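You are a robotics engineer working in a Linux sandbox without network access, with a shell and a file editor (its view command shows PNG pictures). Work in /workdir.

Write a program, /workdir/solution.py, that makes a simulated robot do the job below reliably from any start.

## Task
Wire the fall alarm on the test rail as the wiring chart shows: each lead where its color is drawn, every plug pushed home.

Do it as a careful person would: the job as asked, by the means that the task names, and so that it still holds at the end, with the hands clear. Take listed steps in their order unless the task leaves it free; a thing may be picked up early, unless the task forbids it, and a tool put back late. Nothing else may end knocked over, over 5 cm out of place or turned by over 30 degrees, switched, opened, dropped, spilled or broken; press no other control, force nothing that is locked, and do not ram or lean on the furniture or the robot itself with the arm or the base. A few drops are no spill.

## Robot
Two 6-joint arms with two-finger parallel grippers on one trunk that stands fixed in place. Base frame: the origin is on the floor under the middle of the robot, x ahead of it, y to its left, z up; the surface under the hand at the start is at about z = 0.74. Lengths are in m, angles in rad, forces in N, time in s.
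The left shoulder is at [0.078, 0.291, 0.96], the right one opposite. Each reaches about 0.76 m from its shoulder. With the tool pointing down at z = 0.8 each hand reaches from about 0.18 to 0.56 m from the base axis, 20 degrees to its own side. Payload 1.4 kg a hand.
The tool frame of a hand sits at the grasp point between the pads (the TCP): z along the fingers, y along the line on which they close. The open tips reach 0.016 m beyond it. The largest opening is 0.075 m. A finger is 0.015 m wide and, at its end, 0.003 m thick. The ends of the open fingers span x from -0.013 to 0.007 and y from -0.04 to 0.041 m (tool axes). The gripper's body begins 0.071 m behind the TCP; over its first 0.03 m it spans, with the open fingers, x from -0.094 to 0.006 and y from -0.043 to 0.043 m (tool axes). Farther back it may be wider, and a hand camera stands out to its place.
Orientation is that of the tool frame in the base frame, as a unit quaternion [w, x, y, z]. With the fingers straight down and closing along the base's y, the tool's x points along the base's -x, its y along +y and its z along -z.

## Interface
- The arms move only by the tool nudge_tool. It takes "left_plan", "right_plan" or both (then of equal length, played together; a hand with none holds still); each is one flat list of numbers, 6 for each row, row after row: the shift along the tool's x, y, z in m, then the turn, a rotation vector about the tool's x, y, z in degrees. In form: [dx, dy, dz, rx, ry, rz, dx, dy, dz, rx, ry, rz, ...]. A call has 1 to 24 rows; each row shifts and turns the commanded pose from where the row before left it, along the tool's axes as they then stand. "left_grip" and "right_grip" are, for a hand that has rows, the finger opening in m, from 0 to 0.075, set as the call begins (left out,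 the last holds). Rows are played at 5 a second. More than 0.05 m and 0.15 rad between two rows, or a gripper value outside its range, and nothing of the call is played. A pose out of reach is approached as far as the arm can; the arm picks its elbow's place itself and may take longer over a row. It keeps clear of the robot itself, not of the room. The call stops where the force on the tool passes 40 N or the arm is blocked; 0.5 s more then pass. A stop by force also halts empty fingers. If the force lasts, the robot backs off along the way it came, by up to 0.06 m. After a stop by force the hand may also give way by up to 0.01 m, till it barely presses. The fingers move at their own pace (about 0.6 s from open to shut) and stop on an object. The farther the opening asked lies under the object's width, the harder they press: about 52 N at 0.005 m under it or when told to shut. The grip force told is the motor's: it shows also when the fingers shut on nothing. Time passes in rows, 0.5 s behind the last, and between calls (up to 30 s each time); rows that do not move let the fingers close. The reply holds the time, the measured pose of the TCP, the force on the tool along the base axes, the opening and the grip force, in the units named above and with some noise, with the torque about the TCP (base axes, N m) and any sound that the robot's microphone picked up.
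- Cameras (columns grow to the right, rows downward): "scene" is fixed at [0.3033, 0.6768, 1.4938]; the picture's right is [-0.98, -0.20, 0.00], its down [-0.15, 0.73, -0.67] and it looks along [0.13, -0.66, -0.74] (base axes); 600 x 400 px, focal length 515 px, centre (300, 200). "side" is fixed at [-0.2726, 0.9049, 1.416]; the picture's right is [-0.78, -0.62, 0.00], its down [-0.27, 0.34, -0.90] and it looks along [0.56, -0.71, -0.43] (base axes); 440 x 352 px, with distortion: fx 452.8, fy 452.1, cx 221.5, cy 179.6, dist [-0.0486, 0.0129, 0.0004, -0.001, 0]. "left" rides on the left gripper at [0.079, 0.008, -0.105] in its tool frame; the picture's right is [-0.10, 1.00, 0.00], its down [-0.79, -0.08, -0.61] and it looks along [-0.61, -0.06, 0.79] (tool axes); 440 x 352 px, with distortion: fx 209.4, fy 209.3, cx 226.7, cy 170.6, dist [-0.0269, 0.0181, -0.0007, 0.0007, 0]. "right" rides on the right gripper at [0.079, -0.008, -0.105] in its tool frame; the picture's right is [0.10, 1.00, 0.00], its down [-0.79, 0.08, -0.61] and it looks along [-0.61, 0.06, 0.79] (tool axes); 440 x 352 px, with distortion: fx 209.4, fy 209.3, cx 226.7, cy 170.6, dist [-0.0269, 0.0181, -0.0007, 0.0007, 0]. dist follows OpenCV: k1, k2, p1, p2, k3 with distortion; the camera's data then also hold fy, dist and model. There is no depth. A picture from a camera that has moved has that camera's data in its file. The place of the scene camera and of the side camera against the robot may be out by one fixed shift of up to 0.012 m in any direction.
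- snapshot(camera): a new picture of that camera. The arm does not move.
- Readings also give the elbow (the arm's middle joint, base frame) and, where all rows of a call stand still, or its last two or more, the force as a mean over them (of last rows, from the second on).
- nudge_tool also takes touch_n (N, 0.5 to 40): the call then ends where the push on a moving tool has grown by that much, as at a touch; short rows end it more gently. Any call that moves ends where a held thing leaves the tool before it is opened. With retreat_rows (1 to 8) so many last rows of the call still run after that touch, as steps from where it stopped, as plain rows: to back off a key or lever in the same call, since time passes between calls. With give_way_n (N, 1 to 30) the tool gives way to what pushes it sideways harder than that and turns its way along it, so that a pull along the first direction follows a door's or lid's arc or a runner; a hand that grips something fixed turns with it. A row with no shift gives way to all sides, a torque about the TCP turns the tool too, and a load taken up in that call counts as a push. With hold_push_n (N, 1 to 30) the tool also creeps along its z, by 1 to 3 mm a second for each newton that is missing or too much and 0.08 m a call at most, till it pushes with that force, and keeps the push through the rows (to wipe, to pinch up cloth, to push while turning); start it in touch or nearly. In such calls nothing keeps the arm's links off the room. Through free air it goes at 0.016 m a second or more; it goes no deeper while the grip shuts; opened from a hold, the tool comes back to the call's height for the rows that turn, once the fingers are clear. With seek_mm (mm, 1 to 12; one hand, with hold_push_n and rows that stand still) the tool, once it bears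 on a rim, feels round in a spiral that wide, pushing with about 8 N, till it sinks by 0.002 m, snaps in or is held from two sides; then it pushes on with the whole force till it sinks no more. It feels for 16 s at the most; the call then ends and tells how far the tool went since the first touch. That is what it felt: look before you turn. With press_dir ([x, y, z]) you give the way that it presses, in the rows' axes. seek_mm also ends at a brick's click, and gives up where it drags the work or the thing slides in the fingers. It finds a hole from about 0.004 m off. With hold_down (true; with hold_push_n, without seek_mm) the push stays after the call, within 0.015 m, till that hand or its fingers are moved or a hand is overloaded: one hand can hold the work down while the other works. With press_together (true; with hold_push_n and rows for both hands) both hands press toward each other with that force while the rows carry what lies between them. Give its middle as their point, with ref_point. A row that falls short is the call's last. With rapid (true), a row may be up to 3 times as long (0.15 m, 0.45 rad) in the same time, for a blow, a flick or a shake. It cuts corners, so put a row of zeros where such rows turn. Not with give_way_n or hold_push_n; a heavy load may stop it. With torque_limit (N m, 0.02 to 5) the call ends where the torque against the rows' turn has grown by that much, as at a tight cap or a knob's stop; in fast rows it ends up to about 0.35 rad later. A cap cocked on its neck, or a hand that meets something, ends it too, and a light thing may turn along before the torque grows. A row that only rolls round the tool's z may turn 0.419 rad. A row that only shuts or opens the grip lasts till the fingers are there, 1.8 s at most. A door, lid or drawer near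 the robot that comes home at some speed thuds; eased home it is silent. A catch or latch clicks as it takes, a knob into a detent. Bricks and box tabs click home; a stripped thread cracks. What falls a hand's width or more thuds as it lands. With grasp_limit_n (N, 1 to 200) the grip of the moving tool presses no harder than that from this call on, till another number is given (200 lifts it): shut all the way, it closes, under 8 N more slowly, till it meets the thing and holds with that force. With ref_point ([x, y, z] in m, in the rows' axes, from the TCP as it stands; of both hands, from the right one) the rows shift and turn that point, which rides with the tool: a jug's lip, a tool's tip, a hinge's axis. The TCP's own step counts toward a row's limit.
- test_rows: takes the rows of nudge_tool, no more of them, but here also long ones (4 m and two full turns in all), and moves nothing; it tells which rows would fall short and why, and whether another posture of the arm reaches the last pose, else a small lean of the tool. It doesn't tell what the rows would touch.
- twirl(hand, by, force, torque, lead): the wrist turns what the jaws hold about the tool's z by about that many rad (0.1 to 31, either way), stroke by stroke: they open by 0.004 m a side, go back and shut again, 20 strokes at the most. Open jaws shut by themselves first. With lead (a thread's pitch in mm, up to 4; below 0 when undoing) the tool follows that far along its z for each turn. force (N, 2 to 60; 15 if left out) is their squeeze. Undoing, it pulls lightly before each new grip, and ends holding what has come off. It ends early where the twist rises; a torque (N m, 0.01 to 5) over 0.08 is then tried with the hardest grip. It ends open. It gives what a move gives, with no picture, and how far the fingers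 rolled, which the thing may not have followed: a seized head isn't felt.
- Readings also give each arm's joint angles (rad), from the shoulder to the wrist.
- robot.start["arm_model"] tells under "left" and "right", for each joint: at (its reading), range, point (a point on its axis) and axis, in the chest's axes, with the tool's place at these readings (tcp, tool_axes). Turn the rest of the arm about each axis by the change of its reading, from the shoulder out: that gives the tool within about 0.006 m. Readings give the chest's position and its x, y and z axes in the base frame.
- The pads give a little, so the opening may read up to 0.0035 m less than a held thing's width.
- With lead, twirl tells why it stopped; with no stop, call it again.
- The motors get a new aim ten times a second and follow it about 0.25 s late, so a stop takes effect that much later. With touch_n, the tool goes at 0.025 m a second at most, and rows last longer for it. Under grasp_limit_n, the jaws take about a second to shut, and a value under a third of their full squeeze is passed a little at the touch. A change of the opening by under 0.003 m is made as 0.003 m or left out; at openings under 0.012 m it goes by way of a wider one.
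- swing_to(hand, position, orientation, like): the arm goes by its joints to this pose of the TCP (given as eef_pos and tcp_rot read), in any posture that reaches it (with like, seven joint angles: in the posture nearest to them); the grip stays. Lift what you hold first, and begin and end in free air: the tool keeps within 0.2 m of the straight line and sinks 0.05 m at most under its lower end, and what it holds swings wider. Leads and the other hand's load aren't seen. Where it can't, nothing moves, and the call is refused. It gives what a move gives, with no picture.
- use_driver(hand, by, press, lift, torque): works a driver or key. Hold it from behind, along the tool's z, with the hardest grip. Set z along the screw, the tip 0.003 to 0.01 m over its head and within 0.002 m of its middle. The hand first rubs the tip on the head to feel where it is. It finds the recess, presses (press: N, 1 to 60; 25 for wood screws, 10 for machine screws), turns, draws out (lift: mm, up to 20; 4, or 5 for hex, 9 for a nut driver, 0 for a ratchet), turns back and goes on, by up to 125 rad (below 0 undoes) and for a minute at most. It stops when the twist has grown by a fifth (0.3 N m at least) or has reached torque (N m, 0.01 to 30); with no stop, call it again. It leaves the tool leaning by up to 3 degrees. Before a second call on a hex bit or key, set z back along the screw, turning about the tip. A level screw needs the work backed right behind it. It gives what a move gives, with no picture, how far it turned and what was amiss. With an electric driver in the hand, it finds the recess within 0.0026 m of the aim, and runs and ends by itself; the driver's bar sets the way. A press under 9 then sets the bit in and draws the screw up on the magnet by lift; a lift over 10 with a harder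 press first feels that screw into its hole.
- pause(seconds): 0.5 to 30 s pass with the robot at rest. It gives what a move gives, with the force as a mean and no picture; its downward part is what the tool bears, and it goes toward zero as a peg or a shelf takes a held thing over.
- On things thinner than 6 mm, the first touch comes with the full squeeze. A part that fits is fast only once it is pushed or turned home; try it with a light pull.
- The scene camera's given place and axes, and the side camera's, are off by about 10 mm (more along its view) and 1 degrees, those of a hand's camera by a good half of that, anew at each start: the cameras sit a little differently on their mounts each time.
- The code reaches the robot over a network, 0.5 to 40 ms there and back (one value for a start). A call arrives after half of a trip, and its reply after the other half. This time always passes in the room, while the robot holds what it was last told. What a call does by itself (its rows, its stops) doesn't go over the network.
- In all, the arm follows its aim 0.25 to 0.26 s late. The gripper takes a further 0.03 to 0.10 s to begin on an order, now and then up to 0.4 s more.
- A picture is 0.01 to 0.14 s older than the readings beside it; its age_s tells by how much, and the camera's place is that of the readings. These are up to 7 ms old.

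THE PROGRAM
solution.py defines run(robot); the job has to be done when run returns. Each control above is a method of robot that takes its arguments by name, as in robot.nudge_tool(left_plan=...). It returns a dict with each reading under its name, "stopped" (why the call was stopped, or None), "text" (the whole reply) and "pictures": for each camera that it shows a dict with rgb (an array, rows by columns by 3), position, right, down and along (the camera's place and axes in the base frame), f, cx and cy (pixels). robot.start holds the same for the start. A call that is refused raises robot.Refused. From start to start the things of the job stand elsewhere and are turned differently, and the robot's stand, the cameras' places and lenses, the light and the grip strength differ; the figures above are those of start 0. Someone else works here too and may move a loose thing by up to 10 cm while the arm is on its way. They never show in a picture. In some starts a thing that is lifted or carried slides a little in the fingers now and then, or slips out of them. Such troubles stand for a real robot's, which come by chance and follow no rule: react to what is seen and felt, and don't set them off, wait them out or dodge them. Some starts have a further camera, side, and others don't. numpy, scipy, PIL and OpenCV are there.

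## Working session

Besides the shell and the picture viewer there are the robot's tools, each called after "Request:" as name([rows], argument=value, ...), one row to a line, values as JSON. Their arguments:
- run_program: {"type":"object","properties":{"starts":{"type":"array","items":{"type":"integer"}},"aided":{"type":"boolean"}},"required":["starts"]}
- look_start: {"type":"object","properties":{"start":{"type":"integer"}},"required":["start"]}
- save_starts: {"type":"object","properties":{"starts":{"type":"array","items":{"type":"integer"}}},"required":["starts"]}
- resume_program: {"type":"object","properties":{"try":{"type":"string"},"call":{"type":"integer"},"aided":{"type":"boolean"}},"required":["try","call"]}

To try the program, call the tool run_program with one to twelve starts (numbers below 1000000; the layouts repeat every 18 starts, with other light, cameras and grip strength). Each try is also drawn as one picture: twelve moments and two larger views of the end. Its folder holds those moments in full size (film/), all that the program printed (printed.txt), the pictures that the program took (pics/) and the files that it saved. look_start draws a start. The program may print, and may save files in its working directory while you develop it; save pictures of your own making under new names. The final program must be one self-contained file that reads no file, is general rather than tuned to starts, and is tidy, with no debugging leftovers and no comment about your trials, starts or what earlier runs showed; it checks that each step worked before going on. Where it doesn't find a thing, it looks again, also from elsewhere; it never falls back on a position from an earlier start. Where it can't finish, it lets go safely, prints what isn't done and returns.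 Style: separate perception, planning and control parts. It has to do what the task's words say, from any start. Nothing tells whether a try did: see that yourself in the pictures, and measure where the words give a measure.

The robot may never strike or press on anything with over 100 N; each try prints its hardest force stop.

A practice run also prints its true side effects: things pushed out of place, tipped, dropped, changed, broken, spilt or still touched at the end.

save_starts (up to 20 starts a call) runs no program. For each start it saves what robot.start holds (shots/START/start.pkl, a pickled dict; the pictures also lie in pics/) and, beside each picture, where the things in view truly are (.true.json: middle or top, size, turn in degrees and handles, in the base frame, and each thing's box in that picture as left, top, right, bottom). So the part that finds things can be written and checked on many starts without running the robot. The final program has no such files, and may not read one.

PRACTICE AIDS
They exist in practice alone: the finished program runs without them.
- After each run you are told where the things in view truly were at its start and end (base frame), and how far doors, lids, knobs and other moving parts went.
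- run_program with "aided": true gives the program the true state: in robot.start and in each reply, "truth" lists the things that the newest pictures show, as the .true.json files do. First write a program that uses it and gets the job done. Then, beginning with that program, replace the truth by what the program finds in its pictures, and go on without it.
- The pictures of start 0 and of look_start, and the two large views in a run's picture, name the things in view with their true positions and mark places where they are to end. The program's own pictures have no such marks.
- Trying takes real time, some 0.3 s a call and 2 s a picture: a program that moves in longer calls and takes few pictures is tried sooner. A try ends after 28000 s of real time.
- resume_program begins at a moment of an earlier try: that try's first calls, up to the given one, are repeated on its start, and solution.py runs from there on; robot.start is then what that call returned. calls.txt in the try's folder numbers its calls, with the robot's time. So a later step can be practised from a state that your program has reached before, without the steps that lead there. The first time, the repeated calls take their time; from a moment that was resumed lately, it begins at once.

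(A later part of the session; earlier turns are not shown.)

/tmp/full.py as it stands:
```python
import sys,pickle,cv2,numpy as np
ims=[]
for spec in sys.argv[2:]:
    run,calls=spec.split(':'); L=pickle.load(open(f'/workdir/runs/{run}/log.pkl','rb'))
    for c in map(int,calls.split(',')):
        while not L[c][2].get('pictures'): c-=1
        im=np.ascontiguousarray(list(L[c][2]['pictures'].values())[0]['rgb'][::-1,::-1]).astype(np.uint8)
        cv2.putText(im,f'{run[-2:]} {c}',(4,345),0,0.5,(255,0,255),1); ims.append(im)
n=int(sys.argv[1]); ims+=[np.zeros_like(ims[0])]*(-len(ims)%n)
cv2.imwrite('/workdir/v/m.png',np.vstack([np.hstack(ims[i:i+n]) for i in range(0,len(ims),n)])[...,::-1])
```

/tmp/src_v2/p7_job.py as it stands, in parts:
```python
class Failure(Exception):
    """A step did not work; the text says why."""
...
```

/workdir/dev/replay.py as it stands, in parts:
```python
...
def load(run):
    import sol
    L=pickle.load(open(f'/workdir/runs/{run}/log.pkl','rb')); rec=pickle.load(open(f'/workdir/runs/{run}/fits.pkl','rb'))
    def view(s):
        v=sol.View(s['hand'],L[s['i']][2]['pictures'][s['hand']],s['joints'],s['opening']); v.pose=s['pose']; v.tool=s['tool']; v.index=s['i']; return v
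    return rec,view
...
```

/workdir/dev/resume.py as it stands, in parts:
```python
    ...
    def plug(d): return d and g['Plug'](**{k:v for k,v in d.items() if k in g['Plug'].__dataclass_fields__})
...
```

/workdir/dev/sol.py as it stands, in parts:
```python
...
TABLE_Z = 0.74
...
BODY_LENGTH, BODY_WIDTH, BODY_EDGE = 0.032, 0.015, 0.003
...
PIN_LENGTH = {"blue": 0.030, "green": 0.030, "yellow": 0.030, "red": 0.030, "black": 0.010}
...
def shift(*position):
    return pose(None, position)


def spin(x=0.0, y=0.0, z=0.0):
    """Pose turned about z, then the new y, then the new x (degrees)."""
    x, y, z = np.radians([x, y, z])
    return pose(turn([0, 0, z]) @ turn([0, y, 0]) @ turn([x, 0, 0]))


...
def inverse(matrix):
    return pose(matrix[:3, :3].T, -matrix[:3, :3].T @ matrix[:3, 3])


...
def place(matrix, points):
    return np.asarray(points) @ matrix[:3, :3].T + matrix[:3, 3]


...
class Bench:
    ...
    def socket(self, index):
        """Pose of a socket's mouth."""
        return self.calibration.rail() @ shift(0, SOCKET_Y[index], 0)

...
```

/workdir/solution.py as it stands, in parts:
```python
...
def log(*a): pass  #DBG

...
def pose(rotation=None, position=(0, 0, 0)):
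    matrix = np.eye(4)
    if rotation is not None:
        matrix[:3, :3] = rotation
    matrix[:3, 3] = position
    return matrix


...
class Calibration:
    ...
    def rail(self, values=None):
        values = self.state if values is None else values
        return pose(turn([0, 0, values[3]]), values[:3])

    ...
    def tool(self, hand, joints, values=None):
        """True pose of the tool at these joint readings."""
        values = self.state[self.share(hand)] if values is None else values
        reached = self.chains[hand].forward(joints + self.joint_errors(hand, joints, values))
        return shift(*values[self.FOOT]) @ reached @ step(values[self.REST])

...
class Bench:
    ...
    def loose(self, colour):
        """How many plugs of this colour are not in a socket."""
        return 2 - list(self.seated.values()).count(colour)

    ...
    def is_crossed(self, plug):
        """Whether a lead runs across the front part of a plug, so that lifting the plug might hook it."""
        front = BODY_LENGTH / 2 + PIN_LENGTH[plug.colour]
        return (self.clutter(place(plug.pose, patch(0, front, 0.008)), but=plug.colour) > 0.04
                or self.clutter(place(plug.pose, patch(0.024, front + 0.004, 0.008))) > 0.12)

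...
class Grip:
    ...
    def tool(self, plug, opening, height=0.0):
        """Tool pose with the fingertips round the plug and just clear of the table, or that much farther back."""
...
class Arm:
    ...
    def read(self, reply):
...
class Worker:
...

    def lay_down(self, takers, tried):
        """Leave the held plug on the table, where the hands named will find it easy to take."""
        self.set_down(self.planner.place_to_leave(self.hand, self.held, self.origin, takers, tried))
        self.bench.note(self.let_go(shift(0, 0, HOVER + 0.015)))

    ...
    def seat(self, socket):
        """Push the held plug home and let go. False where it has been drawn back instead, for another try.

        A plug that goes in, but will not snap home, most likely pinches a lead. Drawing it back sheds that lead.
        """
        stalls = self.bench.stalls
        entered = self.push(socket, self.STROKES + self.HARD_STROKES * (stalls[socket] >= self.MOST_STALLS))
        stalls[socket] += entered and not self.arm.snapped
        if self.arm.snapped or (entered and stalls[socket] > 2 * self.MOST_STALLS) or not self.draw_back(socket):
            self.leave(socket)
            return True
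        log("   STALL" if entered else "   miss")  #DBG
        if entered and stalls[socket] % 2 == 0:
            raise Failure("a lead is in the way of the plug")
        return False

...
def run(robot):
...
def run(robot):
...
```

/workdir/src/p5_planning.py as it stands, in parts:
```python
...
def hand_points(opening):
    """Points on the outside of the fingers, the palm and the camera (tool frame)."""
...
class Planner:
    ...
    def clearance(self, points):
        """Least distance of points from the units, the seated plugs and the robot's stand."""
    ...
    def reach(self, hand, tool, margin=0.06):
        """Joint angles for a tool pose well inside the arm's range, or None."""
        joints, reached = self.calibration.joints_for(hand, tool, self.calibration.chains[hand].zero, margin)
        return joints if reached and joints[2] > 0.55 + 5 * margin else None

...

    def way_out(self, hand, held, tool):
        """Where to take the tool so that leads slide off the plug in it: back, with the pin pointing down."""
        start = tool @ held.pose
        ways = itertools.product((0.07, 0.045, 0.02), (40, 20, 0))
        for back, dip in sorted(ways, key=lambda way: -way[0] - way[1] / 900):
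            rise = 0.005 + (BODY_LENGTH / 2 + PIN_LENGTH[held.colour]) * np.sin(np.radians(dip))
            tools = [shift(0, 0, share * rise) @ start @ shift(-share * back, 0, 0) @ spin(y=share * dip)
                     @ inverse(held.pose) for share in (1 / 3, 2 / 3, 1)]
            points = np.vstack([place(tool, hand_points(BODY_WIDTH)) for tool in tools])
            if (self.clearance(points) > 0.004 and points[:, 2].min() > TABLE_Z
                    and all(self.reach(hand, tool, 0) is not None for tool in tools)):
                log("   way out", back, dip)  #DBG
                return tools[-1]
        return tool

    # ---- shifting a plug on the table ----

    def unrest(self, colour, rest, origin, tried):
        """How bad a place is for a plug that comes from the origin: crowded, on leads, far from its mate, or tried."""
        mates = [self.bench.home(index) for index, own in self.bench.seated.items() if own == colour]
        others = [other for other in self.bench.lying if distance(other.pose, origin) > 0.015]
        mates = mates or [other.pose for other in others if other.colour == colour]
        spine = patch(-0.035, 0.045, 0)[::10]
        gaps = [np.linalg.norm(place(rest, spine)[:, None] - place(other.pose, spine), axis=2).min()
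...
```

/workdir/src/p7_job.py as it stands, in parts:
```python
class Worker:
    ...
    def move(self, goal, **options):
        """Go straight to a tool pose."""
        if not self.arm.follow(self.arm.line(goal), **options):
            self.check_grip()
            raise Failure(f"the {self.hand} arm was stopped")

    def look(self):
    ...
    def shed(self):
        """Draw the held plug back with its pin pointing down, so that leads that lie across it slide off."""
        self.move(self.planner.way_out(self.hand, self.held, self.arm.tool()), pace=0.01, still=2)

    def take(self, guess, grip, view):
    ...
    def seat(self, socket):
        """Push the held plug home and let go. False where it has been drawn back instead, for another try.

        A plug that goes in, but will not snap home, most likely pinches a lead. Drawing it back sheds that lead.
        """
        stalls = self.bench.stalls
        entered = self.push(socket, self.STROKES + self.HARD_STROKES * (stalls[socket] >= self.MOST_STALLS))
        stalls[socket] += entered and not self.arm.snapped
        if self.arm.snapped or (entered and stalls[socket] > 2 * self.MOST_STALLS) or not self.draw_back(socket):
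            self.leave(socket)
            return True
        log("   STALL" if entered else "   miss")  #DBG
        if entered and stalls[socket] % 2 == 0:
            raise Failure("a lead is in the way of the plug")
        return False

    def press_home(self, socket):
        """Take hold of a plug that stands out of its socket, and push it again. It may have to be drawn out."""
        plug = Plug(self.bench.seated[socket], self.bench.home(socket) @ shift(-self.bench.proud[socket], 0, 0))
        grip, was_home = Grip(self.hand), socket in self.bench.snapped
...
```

```bash
cd /workdir && sed -n 310,346p src/p7_job.py; cat src/p6_control.py; grep -v "look " runs/025_start106/log.txt | awk '$1>=515' | cut -c1-130 | head -70
```

```text
    def press_home(self, socket):
        """Take hold of a plug that stands out of its socket, and push it again. It may have to be drawn out."""
        plug = Plug(self.bench.seated[socket], self.bench.home(socket) @ shift(-self.bench.proud[socket], 0, 0))
        grip, was_home = Grip(self.hand), socket in self.bench.snapped
        self.travel(shift(-0.012, 0, HOVER) @ grip.tool(plug.pose, PICK_OPENING), PICK_OPENING)
        self.take(plug, grip, self.look())
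        self.bench.vacate(socket)
        if was_home:
            self.push(socket, self.STROKES[:3])
            self.arm.snapped = True
            self.leave(socket)
        else:
            self.seat(socket)

    def line_up(self, socket, aim):
        """Lead the pin along the socket's axis, measuring and correcting, until its tip has entered."""
        def mouth(depth):
            return self.bench.socket(socket) @ shift(depth, *aim)

        def creep(depth, **options):
            self.arm.follow([self.arm.small_step(mouth(depth), tip_of(self.held), self.TOLERANCES)], **options)
            log("   at", depth, self.tip_from(mouth(0)) * S, self.arm.force)  #DBG

        for depth in (-0.014, -0.011, -0.008, -0.006, -0.005, -0.004):
            if depth in (-0.014, -0.008):
                self.check_held()
            error = self.tip_from(mouth(0))
            if depth > -0.010 and error[0] > -0.011 and np.hypot(*error[1:3]) < 0.0008:
                break
            creep(depth, pace=0.004, still=3)
        self.check_grip()
        creep(min(0.006, PIN_LENGTH[self.held.colour] / 3), pace=0.0012, still=1)

    def stroke(self, mouth, feed, force, down):
        """One stroke along a socket's axis; with a feed below zero it pulls. False if stopped."""
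        depth, beside = self.tip_from(mouth)[:2]


# ======================================================================================
# Control
# ======================================================================================

class Arm:
    """Moves one arm along joint paths and makes up for the friction of its soft joints."""

    SLACK = np.radians([0.15, 0.85, 0.6, 0.85, 0.6, 0.55])     # how far each joint trails its command
    FINE = np.radians([0.03, 0.04, 0.05, 0.08, 0.1, 0.15])    # smaller errors of a joint are left alone
    JERK = np.radians([0.05, 0.12, 0.12, 0.17, 0.2, 0.25])    # how far a sticking joint may miss a small step
    STIFFNESS = np.array([80, 80, 80, 10, 10, 10])            # N m / rad
    LASTING_FORCE = 21                                        # a harder push is soon stopped as blocked
    MAX_ROWS = 24

    def __init__(self, robot, hand, calibration):
        self.robot, self.hand, self.calibration = robot, hand, calibration
        self.chain = calibration.chains[hand]
        self.side = np.zeros(6)         # the way each joint was last driven
        self.snapped = False            # whether a catch has been heard to take
        self.read(robot.start)
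        self.commanded = self.joints    # where the last move left the command

    def read(self, reply):
        joints = np.array(reply[f"{self.hand}_joint angles"])[Chain.JOINTS]
        tool, slope = self.chain.slopes(joints)
        slope, rounding = slope[:3], np.array(reply[f"{self.hand}_eef_pos"]) - tool[:3, 3]
        self.joints = joints + slope.T @ np.linalg.solve(slope @ slope.T + 0.04 * np.eye(3), rounding)
        self.width = reply[f"{self.hand}_grip_width"]
        self.force = np.array(reply.get(f"{self.hand}_mean force", reply[f"{self.hand}_wrist_force"]))
        self.reply = reply  #DBG

    def tool(self):
        return self.calibration.tool(self.hand, self.joints)

    def joints_for(self, tool):
        return self.calibration.joints_for(self.hand, tool, self.joints)[0]

    def command(self):
        """The joints' present command in free air, as the readings tell it."""
        return self.joints + self.SLACK * self.side

    def rows(self, start, end, pace):
        """The rows that lead the command from one set of joint angles to another."""
        for count in itertools.count(1):
            poses = [self.chain.forward(start + (end - start) * i / count) for i in range(count + 1)]
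            rows = np.array([difference(a, b) for a, b in zip(poses, poses[1:])])
            if np.linalg.norm(rows[:, :3], axis=1).max() < pace and np.linalg.norm(rows[:, 3:], axis=1).max() < 0.14:
                return list(rows)

    def play(self, commands, pace=0.04, still=4, opening=None):
        """Lead the command through these joint angles, the first being where it stands. False if stopped."""
        rows = [row for pair in zip(commands, commands[1:]) for row in self.rows(*pair, pace)] + [np.zeros(6)] * still
        grip = {} if opening is None else {f"{self.hand}_grip": float(opening)}
        for first in range(0, len(rows), self.MAX_ROWS):
            plan = np.array(rows[first:first + self.MAX_ROWS]) * np.repeat([1, 180 / np.pi], 3)
            try:
                reply = self.robot.nudge_tool(**{f"{self.hand}_plan": plan.ravel().tolist()}, **grip)
            except self.robot.Refused as refusal:
                raise Failure(f"a move was refused: {refusal}") from refusal
            self.read(reply)
            self.snapped |= any(sound in str(reply.get("heard")) for sound in ("snap", "click"))
            if reply.get("heard"): log("   heard", reply["heard"])  #DBG
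            if reply["stopped"]:
                log("   STOP", self.hand, reply["stopped"][:70], self.force)  #DBG
                self.side, self.commanded = np.zeros(6), self.joints
                return False
        self.commanded = commands[-1]
        return True

    def follow(self, path, **options):
        """Bring the joints along a path of joint angles. False if stopped."""
        commands, aim = [self.command()], self.joints
        for joints in path:
            moves = np.abs(joints - aim) > self.FINE
            self.side = np.where(moves, np.sign(joints - aim), self.side)
            aim = np.where(moves, joints, aim)
            commands.append(aim + self.SLACK * self.side)
        return self.play(commands, **options)

    def line(self, goal, start=None):
        """Joint path of a straight move of the true tool."""
        start = self.tool() if start is None else start
        span = difference(start, goal)
        count = int(np.ceil(max(np.linalg.norm(span[:3]) / 0.025, np.linalg.norm(span[3:]) / 0.1, 1e-9)))
        path = [self.joints]
        for i in range(count):
            path.append(self.calibration.joints_for(self.hand, start @ step(span * (i + 1) / count), path[-1])[0])
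        return path[1:]

    def small_step(self, goal, point, tolerances):
        """Joint angles that best bring a frame on the tool to its goal, sparing joints that would jerk."""
        frame = self.tool() @ point
        _, points, axes = self.chain.walk(self.joints)
        slope = np.hstack([np.cross(axes, frame[:3, 3] - points) @ frame[:3, :3], axes @ frame[:3, :3]])
        slope = slope.T / tolerances[:, None]
        error = difference(frame, goal) / tolerances
        best = error @ error, np.zeros(6)
        for used in map(np.array, itertools.product((False, True), repeat=6)):
            change = np.linalg.pinv(slope * used) @ error
            jerk = self.JERK * used * np.where(change * self.side > 0, 1, 2)
            cost = ((slope @ change - error) ** 2).sum() + ((slope * jerk) ** 2).sum()
            best = min(best, (cost, change), key=lambda entry: entry[0])
        return self.joints + best[1]

    def stroke(self, start, point, direction, feed, force, down):
        """Feed the tool from a pose along a direction, while a point of it presses ahead and down (N).

        The soft wrist takes up the whole force first, and the stiff joints then sweep from behind to
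        ahead. The other way round, the push would pass beside the pin and wedge it. False if stopped.
        """
        def ahead(way):
            return self.joints_for(shift(*way * direction) @ start)

        tool, points, axes = self.chain.walk(self.calibration.true_joints(self.hand, self.joints))
        levers = place(tool, point) - points
        brace = np.cross(axes, levers) @ (direction * force - levers[3] / levers[3, 2] * down) / self.STIFFNESS
        change = ahead(0.01) - ahead(0)
        self.side = np.where(np.abs(change) > self.FINE, np.sign(change), 0)
        slack, brief = self.SLACK * self.side, force > self.LASTING_FORCE
        behind = [ahead(-0.003) - slack + brace] * (1 if brief else 2)
        sweep = [ahead(way) + slack + brace for way in np.linspace(-0.003, feed + 0.003, 2 if brief else 9)]
        return self.play([self.commanded, *behind, *sweep, ahead(feed / 2)], still=2)

    def relax(self):
        """Stop pressing on what the tool touches."""
        self.play([self.commanded, self.joints], still=0)
        self.side = np.zeros(6)

    def grip(self, opening):
        return self.play([self.commanded], still=3, opening=opening)

    def picture(self):
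        return View(self.hand, self.robot.snapshot(camera=self.hand)["pictures"][self.hand], self.joints, self.width)
515   left 4 snapped
518    seated? gap -2.0 fill 0.94 range 0.36
518    socket 4 -0.002
520    seated? gap -1.0 fill 0.88 range 0.32
520    socket 5 -0.001
520    seated? gap -1.0 fill 0.88 range 0.30
520    socket 6 -0.001
520    seated? gap 0.5 fill 0.88 range 0.31
520    socket 7 0.0005
522    seated? gap -1.5 fill 0.87 range 0.31
522    socket 8 -0.0015
522    seated? gap 1.0 fill 0.91 range 0.33
522    socket 9 0.001
525    seated? gap -1.0 fill 0.84 range 0.31
525    socket 2 -0.001
525    seated? gap -1.0 fill 0.86 range 0.31
525    socket 3 -0.001
525    seated? gap 0.0 fill 0.89 range 0.32
525    socket 4 0.0
527    seated? gap -0.5 fill 0.87 range 0.30
527    socket 0 -0.0005
527    seated? gap -1.0 fill 0.86 range 0.31
527    socket 1 -0.001
528 PRESS 7 0.0005
530    lying [-0.9 -0.4 -0.  -0.4 -2.3  1.1] misfit 0.07
532    lying [-1.2 -0.1 -0.4 -0.4 -2.7  1.5] misfit 0.34
534    lying [ 0.2 -0.4 -0.  -0.2 -0.1 -0.4] misfit 0.43
534    hand off [-0.6  0.2  0.2]
535    closed 0.0143 [-2.4 -0.  17.2]
536    push 8 3 [ 9.6 -0.6  0.5 -0.4  0.4  0.1] room 9.4
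537    push 20 6 [ 9.5 -0.1  0.6 -0.2 -0.1  0. ] room 10.1
538    push 20 10 [ 9.7 -0.3  0.4 -0.2  0.1 -0.1] room 9.7
539   left 7 snapped
542    seated? gap -1.5 fill 0.90 range 0.36
542    socket 7 -0.0015
542 PRESS 9 0.001
544    lying [-1.  -1.2 -1.  -0.2 -1.3  1.9] misfit 0.07
546    lying [-0.5 -2.2 -1.3 -0.  -0.7  1.7] misfit 0.21
548    lying [-0.5 -0.3 -0.3 -1.1 -0.2  0.3] misfit 0.38
548    hand off [1.7 0.8 0.7]
549    closed 0.0143 [-0.5 -0.  15.9]
550    push 8 3 [ 8.9  0.3 -1.3  0.7  0.3 -0.1] room 11.9
551    push 20 6 [ 9.5  0.5 -1.2  0.5  0.2 -0.1] room 11.5
552    push 20 10 [ 9.7  0.6 -1.1  0.4  0.2 -0.2] room 11.3
553   left 9 snapped
556    seated? gap 0.0 fill 0.91 range 0.35
556    socket 9 0.0
558    seated? gap -1.5 fill 0.88 range 0.32
558    socket 5 -0.0015
558    seated? gap -1.0 fill 0.86 range 0.31
558    socket 6 -0.001
558    seated? gap -1.5 fill 0.85 range 0.31
558    socket 7 -0.0015
560    seated? gap -1.0 fill 0.88 range 0.31
560    socket 8 -0.001
560    seated? gap 0.0 fill 0.91 range 0.32
560    socket 9 0.0
563    seated? gap -0.5 fill 0.84 range 0.31
563    socket 2 -0.0005
563    seated? gap -1.0 fill 0.87 range 0.30
563    socket 3 -0.001
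563    seated? gap -1.5 fill 0.90 range 0.31
563    socket 4 -0.0015
565    seated? gap -1.5 fill 0.86 range 0.30
565    socket 0 -0.0015
565    seated? gap -1.5 fill 0.84 range 0.31
565    socket 1 -0.0015
```

```bash
cd /workdir && cat dev/replay.py; cat dev/resume.py; cat dev/mkexp.sh; sed -n '/^class View/,/^def /p' src/p2_perception.py | head -150
```

```text
"""replay a logged run through its own solution.py; gives the fits made (kept in runs/X/fits.pkl)"""
import sys,pickle,types,numpy as np
sys.path.insert(0,'/workdir/dev')
def replay(run):
    L=pickle.load(open(f'/workdir/runs/{run}/log.pkl','rb'))
    src=open(f'/workdir/runs/{run}/solution.py').read().split('# ---- dev only')[0]
    m=types.ModuleType('old'); sys.modules['old']=m; exec(src,m.__dict__)
    class R:
        start=L[0][2]; Refused=RuntimeError; i=0
        def __getattr__(s,name):
            def f(**kw):
                R.i+=1; assert L[R.i][0]==name,(R.i,name); return L[R.i][2]
            return f
    rec=[]
    def snap(v): return dict(hand=v.hand,i=v.index,joints=v.joints,opening=v.opening,pose=v.pose.copy(),tool=v.tool.copy(),marks=len(v.marks))
    pic=m.Arm.picture
    def picture(s): v=pic(s); v.index=R.i; return v
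    m.Arm.picture=picture
    def hook(cls,name,f):
        old=getattr(cls,name)
        def g(s,*a,**k): return f(old,s,*a,**k)
        setattr(cls,name,g)
    ctx={}
    def join(old,s,plug,socket,*a): ctx.update(join=R.i,socket=socket,colour=plug.colour,target=plug.pose.copy()); return old(s,plug,socket,*a)
    hook(m.Job,'join',join)
    def look(old,s,*a,**k):
        v=old(s,*a,**k); held=s.held
        rec.append(dict(kind='look',view=snap(v),held=None if held is None else held.pose.copy(),rail=s.calibration.rail(),seated=dict(s.bench.seated),lying=[(p.colour,p.pose.copy()) for p in s.bench.lying],**ctx)); return v
    hook(m.Worker,'look',look)
    if hasattr(m,'fit_edges'):
        fe=m.fit_edges
        def fit_edges(views,plug,*a,**k):
            p=fe(views,plug,*a,**k); rec[-1].setdefault('fits',[]).append((plug.pose.copy(),p.pose.copy(),p.misfit,[snap(v) for v in (views if isinstance(views,list) else [views])])); return p
        m.fit_edges=fit_edges
    if hasattr(m,'fit_resting'):
        fr=m.fit_resting
        def fit_resting(views,plug):
            p=fr(views,plug); rec[-1]['rest']=(plug.pose.copy(),p.pose.copy(),p.misfit,[snap(v) for v in views]); return p
        m.fit_resting=fit_resting
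    if hasattr(m,'measure_seated'):
        ms=m.measure_seated
        def measure_seated(view,colour,home,*a):
            g=ms(view,colour,home,*a); rec[-1].setdefault('seat',[]).append((colour,home.copy(),g)); return g
        m.measure_seated=measure_seated
    try: m.run(R())
    except (IndexError,AssertionError) as e: print('replay ended',R.i,repr(e))
    pickle.dump(rec,open(f'/workdir/runs/{run}/fits.pkl','wb'))
def load(run):
    import sol
    L=pickle.load(open(f'/workdir/runs/{run}/log.pkl','rb')); rec=pickle.load(open(f'/workdir/runs/{run}/fits.pkl','rb'))
    def view(s):
        v=sol.View(s['hand'],L[s['i']][2]['pictures'][s['hand']],s['joints'],s['opening']); v.pose=s['pose']; v.tool=s['tool']; v.index=s['i']; return v
    return rec,view
def crop(v,frames,centre=None,size=(110,100),z=3,text='',colour=None):
    import sol,cv2
    c=v.project(frames[0][:3,3]) if centre is None else centre
    o=np.round(c-np.array(size)/2).astype(int); M=np.array([[z,0,-o[0]*z+(z-1)/2],[0,z,-o[1]*z+(z-1)/2]],float)
    im=cv2.warpAffine(np.clip(v.rgb,0,255).astype(np.uint8),M,(size[0]*z,size[1]*z),flags=cv2.INTER_CUBIC)
    for F,col in zip(frames,((255,0,255),(0,255,255),(255,255,255))):
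        for part in sol.plug_parts()[:1]+([sol.pin_part(colour)] if colour else []):
            px=v.project(sol.place(F,part))@M[:,:2].T+M[:,2]
            cv2.polylines(im,[cv2.convexHull(np.round(px*8).astype(np.int32))],True,col,1,cv2.LINE_AA,3)
    im=np.ascontiguousarray(im[::-1,::-1]); cv2.putText(im,text,(2,12),0,0.45,(255,255,255),1); return im
def sheet(ims,cols=4,out='/workdir/v/m.png'):
    import cv2
    ims=ims+[np.zeros_like(ims[0])]*(-len(ims)%cols)
    cv2.imwrite(out,np.vstack([np.hstack(ims[i:i+cols]) for i in range(0,len(ims),cols)])[...,::-1])
if __name__=='__main__':
    for r in sys.argv[1:]: replay(r)
"""dev only: python3 dev/resume.py RUN CALL..: caches the program's state after these calls; restore() rebuilds a Job from it"""
import sys,pickle,types,copy,numpy as np
def plain(p): return None if p is None else dict(vars(p))
def capture(run,calls):
    L=pickle.load(open(f'/workdir/runs/{run}/log.pkl','rb'))
    src=open(f'/workdir/runs/{run}/solution.py').read().split('# ---- dev only')[0]
    m=types.ModuleType('old'); sys.modules['old']=m; exec(src,m.__dict__); jobs=[]
    init=m.Job.__init__
    def hook(s,r): init(s,r); jobs.append(s)
    m.Job.__init__=hook
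    class Stop(BaseException): pass
    class R:
        start=L[0][2]; Refused=RuntimeError; i=0; done=False
        def __getattr__(s,name):
            def f(**kw):
                if R.done: raise Stop
                if R.i in calls:
                    j=jobs[0]; c=j.calibration
                    st=dict(start=L[0][2],cal={k:getattr(c,k) for k in ('state','covariance','mount','read_mount','last_joints')},
                        lying=[plain(p) for p in j.bench.lying],seated=j.bench.seated,wiring=j.wiring,parked=j.parked,
                        arms={h:dict(held=plain(w.held),side=w.arm.side,commanded=w.arm.commanded) for h,w in j.workers.items()})
                    pickle.dump(st,open(f'/workdir/runs/{run}/state{R.i}.pkl','wb'))
                    if R.i==max(calls): R.done=True; raise Stop
                R.i+=1; assert L[R.i][0]==name,(R.i,name); return L[R.i][2]
            return f
    try: m.run(R())
    except Stop: pass
def restore(g,robot,run,call):
    st=pickle.load(open(f'/workdir/runs/{run}/state{call}.pkl','rb')); now=robot.start; robot.start=st['start']
    job=g['Job'](robot); robot.start=now; vars(job.calibration).update(st['cal'])
    def plug(d): return d and g['Plug'](**{k:v for k,v in d.items() if k in g['Plug'].__dataclass_fields__})
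    job.bench.lying=[plug(d) for d in st['lying']]; job.bench.seated=st['seated']; job.wiring=st['wiring']; job.parked=st['parked']
    for h,w in job.workers.items():
        a=st['arms'][h]; w.held=plug(a['held']); w.arm.read(now); w.arm.side=a['side']; w.arm.commanded=a['commanded']
    return job
if __name__=='__main__': capture(sys.argv[1],[int(a) for a in sys.argv[2:]])
#!/bin/bash
# mkexp.sh FILE: solution.py = sol + FILE (which redefines run) + dev logging
cd /workdir; cat src/p*.py > dev/sol.py; (cat dev/sol.py; echo; echo "import sys; sys.path.insert(0,'/workdir/dev'); from resume import restore"; cat $1; cat dev/devmain.py) > solution.py; python3 -m py_compile solution.py
class View:
    """One picture of a hand camera. Its pose is the best estimate of where that camera truly was."""

    def __init__(self, hand, picture, joints, opening):
        self.hand, self.joints, self.opening = hand, joints, opening
        self.rgb = np.asarray(picture["rgb"], np.float32)
        self.grey = np.ascontiguousarray(self.rgb[..., 1])
        self.read_pose = pose(squared_up([picture[k] for k in ("right", "down", "along")]), picture["position"])
        self.focal = np.array([picture["f"], picture.get("fy", picture["f"])], float)
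        self.centre = np.array([picture["cx"], picture["cy"]], float) - 0.5
        self.bend = np.array(picture.get("dist", np.zeros(5)), float)
        self.size = np.array(self.grey.shape[::-1])
        self.pose = self.read_pose
        self.tool = None
        self.hidden = None      # mask of what the hand and the seated plugs hide
        self.marks = {}
        self.covers = {}

    def project(self, points, camera=None):
        """Pixels of points; those beside or behind the camera land far outside the picture."""
        camera = self.pose if camera is None else camera
        local = (np.asarray(points) - camera[:3, 3]) @ camera[:3, :3]
        x, y = np.moveaxis(local[..., :2] / np.maximum(local[..., 2:], 1e-3), -1, 0)
        square = np.minimum(x * x + y * y, 2.5)
        k1, k2, p1, p2, k3 = self.bend
        gain = 1 + square * (k1 + square * (k2 + square * k3))
        skew = 2 * np.clip(x * y, -2, 2)
        bent = np.stack([x * gain + p1 * skew + p2 * (square + 2 * np.minimum(x * x, 2.5)),
                         y * gain + p2 * skew + p1 * (square + 2 * np.minimum(y * y, 2.5))], -1)
        return bent * self.focal + self.centre

    def inside(self, pixels, border=1):
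        return ((pixels >= border) & (pixels <= self.size - 1 - border)).all(-1)

    def sample(self, image, points, camera=None):
        """The image's values at a 2-d grid of points, and which of these are in the picture."""
        pixels = self.project(points, camera).astype(np.float32)
        return cv2.remap(image, pixels[..., 0], pixels[..., 1], cv2.INTER_LINEAR), self.inside(pixels)

    def shadow(self, parts, frame, grow=0):
        """Mask of the pixels that convex solids, given in a frame, cover."""
        mask = np.zeros(self.grey.shape, np.uint8)
        for part in parts:
            outline = cv2.convexHull(np.round(self.project(place(frame, part)) * 8).astype(np.int32))
            cv2.fillConvexPoly(mask, outline, 1, shift=3)
        return (cv2.dilate(mask, disc(grow)) if grow else mask) > 0

    def gripper_mask(self, grow=2):
        return (self.shadow(finger_parts(self.opening), self.tool, grow)
                | self.shadow(palm_parts(self.opening), self.tool, 5))

    def coverage(self, parts, frame, pixels, blur, camera=None):
        """How much of each pixel convex solids cover, with soft edges."""
        outside = np.min([outline_distance(self.project(place(frame, part), camera), pixels)
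                          for part in parts], axis=0)
        return 0.5 - 0.5 * np.tanh(outside / blur)

    def balanced(self):
        """The picture with the table's grey as 1 in all three colours."""
        if "balanced" not in self.covers:
            pixels = self.rgb[::3, ::3].reshape(-1, 3)
            light = pixels.mean(1)
            plain = pixels[(np.ptp(pixels, axis=1) < 0.3 * light) & (light > 0.6 * np.percentile(light, 90))]
            top = self.rgb[:self.size[1] // 2:3, ::3].reshape(-1, 3)
            tint = np.median(top / np.maximum(top.mean(1, keepdims=True), 1), axis=0)
            self.covers["balanced"] = self.rgb / (tint * np.median(plain.mean(1))).astype(np.float32)
        return self.covers["balanced"]

    def whiteness(self):
        """The least of the three colours: low on all plugs and leads, high on the table and the units."""
        if "whiteness" not in self.covers:
            self.covers["whiteness"] = self.balanced().min(2)
        return self.covers["whiteness"]

    def cover(self, colour):
        """How much of each pixel a lead of this colour covers (0 to 1)."""
        if colour not in self.covers:
            self.covers[colour] = dark_cover(self.balanced()) if colour == "black" \
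                else colour_cover(self.balanced(), HUES[colour])
        return self.covers[colour]

    def veiled(self, colour):
        """Mask of where a plug of this colour might be hidden, by other leads too."""
        if ("others", colour) not in self.covers:
            others = np.max([self.cover(other) for other in PIN_LENGTH if other != colour], axis=0)
            self.covers["others", colour] = (others > 0.5) & (self.cover(colour) < 0.5)
        return self.hidden | self.covers["others", colour]


def disc(radius):
```

```bash
cd /workdir && cat > /tmp/picks.py <<'EOF'
import sys,pickle,types,numpy as np,cv2,os
def replay(run):
    L=pickle.load(open(f'/workdir/runs/{run}/log.pkl','rb'))
    src=open(f'/workdir/runs/{run}/solution.py').read().split('# ---- dev only')[0]
    m=types.ModuleType('old'); sys.modules['old']=m; exec(src,m.__dict__)
    class R:
        start=L[0][2]; Refused=RuntimeError; i=0
        def __getattr__(s,name):
            def f(**kw):
                R.i+=1; assert L[R.i][0]==name,(R.i,name); return L[R.i][2]
            return f
    rec=[]; states=[]
    def hook(cls,name,f):
        old=getattr(cls,name)
        def g(s,*a,**k): return f(old,s,*a,**k)
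        setattr(cls,name,g)
    def ev(tag):
        def f(old,s,*a,**k):
            if rec and rec[-1]['open']: rec[-1]['ev'].append(tag)
            return old(s,*a,**k)
        return f
    for n,t in (('regrip','rg'),('shed','sh'),('tug','tug'),('draw_back','back'),('lift','lift'),('lay_down','ld')): hook(m.Worker,n,ev(t))
    def fetch(old,s,plug,socket,ov,setbacks):
        B=s.bench
        r=dict(i=R.i,colour=plug.colour,socket=socket,pose=plug.pose.copy(),misfit=plug.misfit,ev=[],open=True,loose=B.loose(plug.colour),seated=dict(B.seated),
               crossed=B.is_crossed(plug),view=dict(hand=ov.hand,joints=ov.joints,opening=ov.opening,pose=ov.pose.copy(),tool=ov.tool.copy()),rail=s.calibration.rail(),
               lying=[(p.colour,p.pose.copy(),p.misfit,p.range) for p in B.lying],leads={c:(l*255).astype(np.uint8) for c,l in B.leads.items()},nset=len(setbacks),
               state=s.calibration.state.copy(),mount=pickle.loads(pickle.dumps(s.calibration.mount)))
        r['grip']=None
        rec.append(r)
        try: old(s,plug,socket,ov,setbacks); r['ev'].append('OK')
        except m.Failure as f: r['ev'].append('X '+str(f)[-18:]); raise
        finally: r['open']=False; r['end']=R.i
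    hook(m.Job,'fetch',fetch)
    def pick(old,s,plug,grip,ov): rec[-1]['grip']=tuple(vars(grip).values()); return old(s,plug,grip,ov)
    hook(m.Worker,'pick_up',pick)
    try: m.run(R())
    except (IndexError,AssertionError) as e: print('replay ended',run,R.i,repr(e))
    pickle.dump(rec,open(f'/workdir/runs/{run}/picks.pkl','wb'))
for r in sys.argv[1:]:
    if not os.path.exists(f'/workdir/runs/{r}/picks.pkl'): replay(r)
EOF
export OMP_NUM_THREADS=1 OPENBLAS_NUM_THREADS=1; cd runs; (nohup python3 /tmp/picks.py $(ls -d 025_*) > /tmp/pk1.log 2>&1 &) ; (nohup python3 /tmp/picks.py $(ls -d 024_* | grep -v 87) > /tmp/pk2.log 2>&1 &) ; sleep 5
```

```text
(no output)
```

```bash
cd /workdir && grep "JOIN\|FAILURE\|TUG\|PRESS\|  left \|REGRIP\|push\|heard" runs/024_start68/log.txt | grep -v look | awk '$1>=300' | cut -c1-110 | head -50; python3 /tmp/full.py 4 024_start68:325,340,352,360,365,371,378,395
```

```text
319    push 8 3 [17.8  1.7  1.1  0.3 -0.5  0.1] room 21.7
320    heard snap
320    push 20 6 [30.1  1.7  1.   0.  -1.2 -0.1] room 10.9
321    push 17 6 [31.4 -0.1 -0.2 -0.7 -0.2 -0.2] room 7.9
322   left 5 snapped
325 JOIN yellow 4 [-146.7 -161.9  -31.9] 107 t=607
327 TUG yellow (('right', 0, 0.0, 180, 0.0), array([ 293., -185.]), array([ 279.1, -263.8]))
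338 FAILURE the plug had to be drawn out by its lead
338 JOIN yellow 4 [-152.6 -200.6  -31.9] 60 t=630
358   REGRIP
379    push 8 3 [14.2  2.   1.9  0.9 -0.9 -0.9] room 23.2
380    push 20 6 [23.9  1.9  1.6  0.3 -0.6 -0.8] room 18.4
381    push 20 10 [24.6  1.7  1.2 -0.3 -0.2 -0.8] room 17.1
382    push 20 15 [24.9  1.9  0.7 -0.5 -0.1 -0.7] room 16.5
383    push 20 10 [24.9  1.8  0.8 -0.5 -0.1 -0.7] room 16.5
384    push 27 12 [25.   1.8  0.9 -0.1 -0.2 -0.8] room 16.6
385    push 33 14 [29.  -3.4  0.9 -0.2 -0.7 -1.6] room 13.0
386   left 4 NOT SNAPPED
390 PRESS 4 0.0024999999999999996
398    push 8 3 [27.4  0.8  1.2  1.3 -0.7 -0.2] room 12.1
399    push 20 6 [27.5  1.8  1.3  0.7 -0.9 -0. ] room 12.4
400    push 20 10 [27.3  1.8  0.2  0.2  0.1  0. ] room 11.0
401    push 20 15 [27.5  1.7  0.2 -0.3 -0.3  0. ] room 11.3
402    push 20 10 [27.4  1.5 -0.3  0.1  0.4 -0.1] room 10.4
403    heard snap
403    push 27 12 [29.8  1.6  0.2 -0.2 -0.3 -0. ] room 9.2
404    push 17 6 [29.9  1.9  0.   0.1  0.2  0. ] room 8.6
405   left 4 snapped
```

View /workdir/v/m.png

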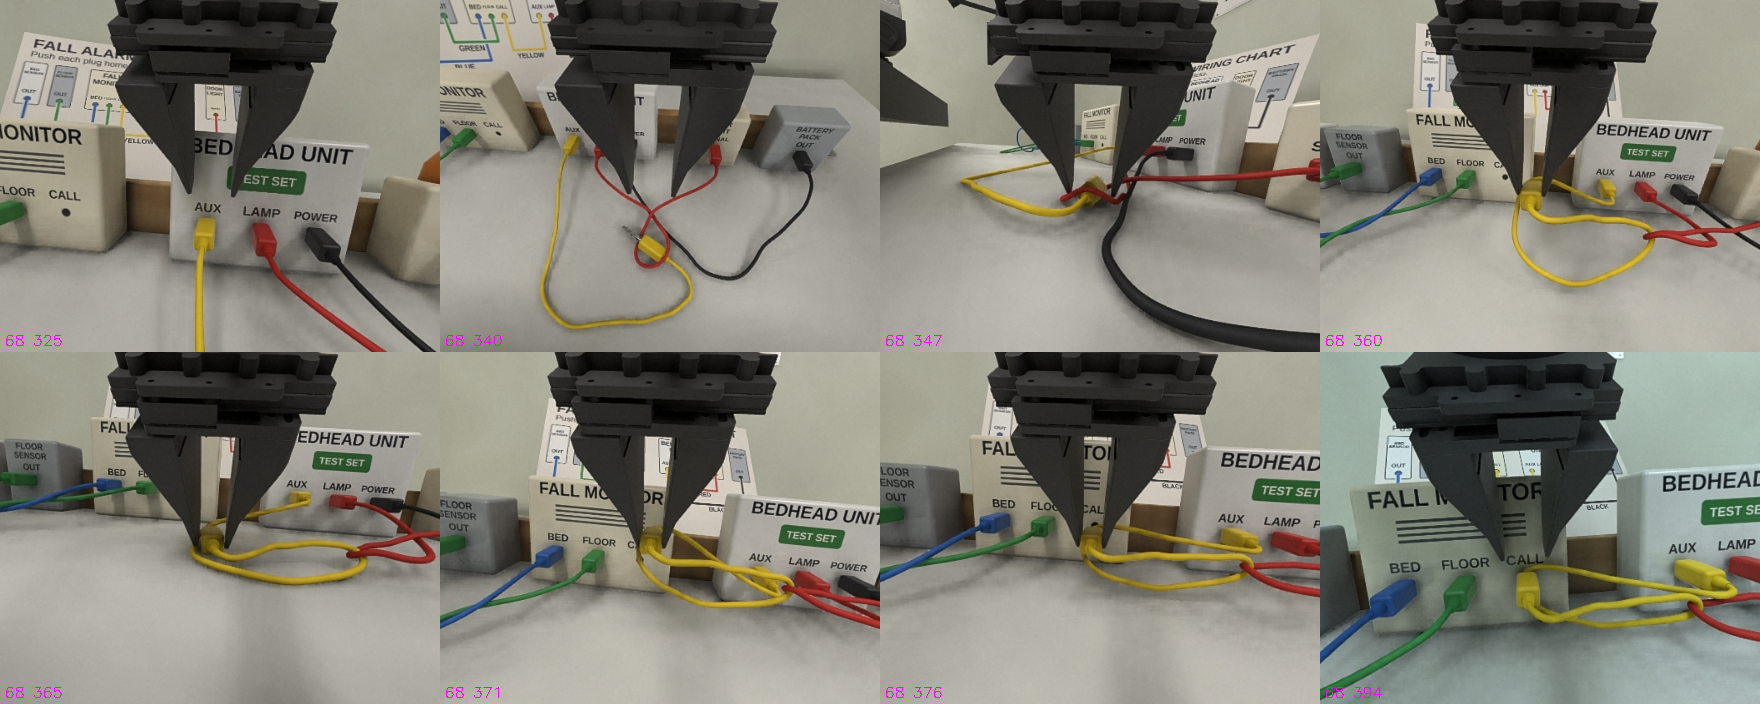

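```bash
cd /workdir && cp -r src /tmp/src_v8 && python3 - <<'EOF'
import re
p='src/p5_planning.py'; s=open(p).read()
old=s[s.index("    def way_out(self, hand, held, tool):"):s.index("    # ---- shifting a plug on the table ----")]
new='''    def can_carry(self, hand, held, plugs):
        """Whether a hand has the room and the reach to bring its plug into all these poses."""
        tools = [plug @ inverse(held.pose) for plug in plugs]
        points = np.vstack([place(tool, hand_points(BODY_WIDTH)) for tool in tools])
        return (self.clearance(points) > 0.004 and points[:, 2].min() > TABLE_Z
                and all(self.reach(hand, tool, 0) is not None for tool in tools))

    def way_out(self, hand, held, start):
        """Where to take a held plug so that leads slide off it: back, with the pin pointing down."""
        ways = itertools.product((0.07, 0.045, 0.02), (40, 20, 0))
        for back, dip in sorted(ways, key=lambda way: -way[0] - way[1] / 900):
            rise = 0.005 + (BODY_LENGTH / 2 + PIN_LENGTH[held.colour]) * np.sin(np.radians(dip))
            plugs = [shift(0, 0, share * rise) @ start @ shift(-share * back, 0, 0) @ spin(y=share * dip)
                     for share in (1 / 3, 2 / 3, 1)]
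            if self.can_carry(hand, held, plugs):
                log("   way out", back, dip)  #DBG
                return plugs[-1]
        return start

    def way_round(self, hand, held, socket, side):
        """Poses that unwind a lead which runs over a held plug's pin to one side (1 is left, -1 is right).

        The pin dips and turns to that side, so that the lead slips off its tip, and comes back high above the lead.
        """
        for turn, back in itertools.product((80, 60, 40), (0.11, 0.08)):
            plugs = [self.bench.socket(socket) @ shift(-back, 0, height) @ spin(z=side * yaw) @ spin(y=dip)
                     for height, yaw, dip in ((0.02, turn / 2, 45), (0.02, turn, 45), (0.08, turn, 45),
                                              (0.08, turn, -10), (0.08, 0, -10))]
            if self.can_carry(hand, held, plugs):
                log("   way round", side, turn, back)  #DBG
                return plugs
        return []

'''
s=s.replace(old,new); open(p,'w').write(s)
p='src/p7_job.py'; s=open(p).read()
s=s.replace('''        self.move(self.planner.way_out(self.hand, self.held, self.arm.tool()), pace=0.01, still=2)
''','''        self.carry(self.planner.way_out(self.hand, self.held, self.arm.tool() @ self.held.pose))

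    def unwind(self, socket, side):
        """Free the held plug's pin of a lead that has wound round it."""
        for plug in self.planner.way_round(self.hand, self.held, socket, side):
            self.carry(plug)
            self.look()  #DBG

    def carry(self, plug):
        """Bring the held plug slowly and straight into a pose."""
        self.move(plug @ inverse(self.held.pose), pace=0.01, still=2)
''')
old=s[s.index("        log(\"   STALL\""):s.index("    def press_home(")]
new='''        log("   STALL" if entered else "   miss")  #DBG
        if entered:
            self.unwind(socket, self.bench.side_of_mate(socket) * (-1 if stalls[socket] % 3 == 0 else 1))
            if stalls[socket] % 2 == 0:
                raise Failure("a lead is in the way of the plug")
        return False

'''
s=s.replace(old,new)
s=s.replace("A plug that goes in, but will not snap home, most likely pinches a lead. Drawing it back sheds that lead.","A plug that goes in, but will not snap home, most likely pinches a lead, and has to be freed of it.")
open(p,'w').write(s)
EOF
grep -n "wiring" src/*.py | cut -c1-150; cat /tmp/pk1.log /tmp/pk2.log; ls runs/*/picks.pkl | wc -l
```

```text
src/p1_geometry.py:1:"""Wire the fall alarm on the test rail as its wiring chart shows.
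src/p5_planning.py:135:    def next_job(self, wiring, setbacks):
src/p5_planning.py:142:        sockets = [socket for socket in range(len(wiring)) if socket not in self.bench.seated]
src/p5_planning.py:158:                other, = (other for other in sockets if other != socket and wiring[other] == plug.colour)
src/p5_planning.py:163:        return min(((plug, socket) for plug in self.bench.lying for socket in sockets if wiring[socket] == plug.colour),
src/p7_job.py:435:        self.wiring = None
src/p7_job.py:462:            self.wiring = self.wiring or self.find_wiring(self.workers[hand])
src/p7_job.py:463:        if not self.wiring:
src/p7_job.py:464:            raise Failure("the wiring chart cannot be read")
src/p7_job.py:485:    def find_wiring(self, worker):
src/p7_job.py:488:            wiring = read_chart(worker.look(), self.calibration.rail())
src/p7_job.py:489:            log("chart", wiring)  #DBG
src/p7_job.py:490:            if wiring:
src/p7_job.py:491:                return wiring
src/p7_job.py:505:        job = self.planner.next_job(self.wiring, self.setbacks)
src/p7_job.py:513:            job = self.planner.next_job(self.wiring, self.setbacks)
src/p7_job.py:524:                for socket, colour in enumerate(self.wiring):
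src/p7_job.py:537:        first, its_socket = self.planner.next_job(self.wiring, self.setbacks)
src/p7_job.py:577:        missing = [colour for socket, colour in enumerate(self.wiring) if socket not in self.bench.seated]
0ls: cannot access 'runs/*/picks.pkl': No such file or directory
```

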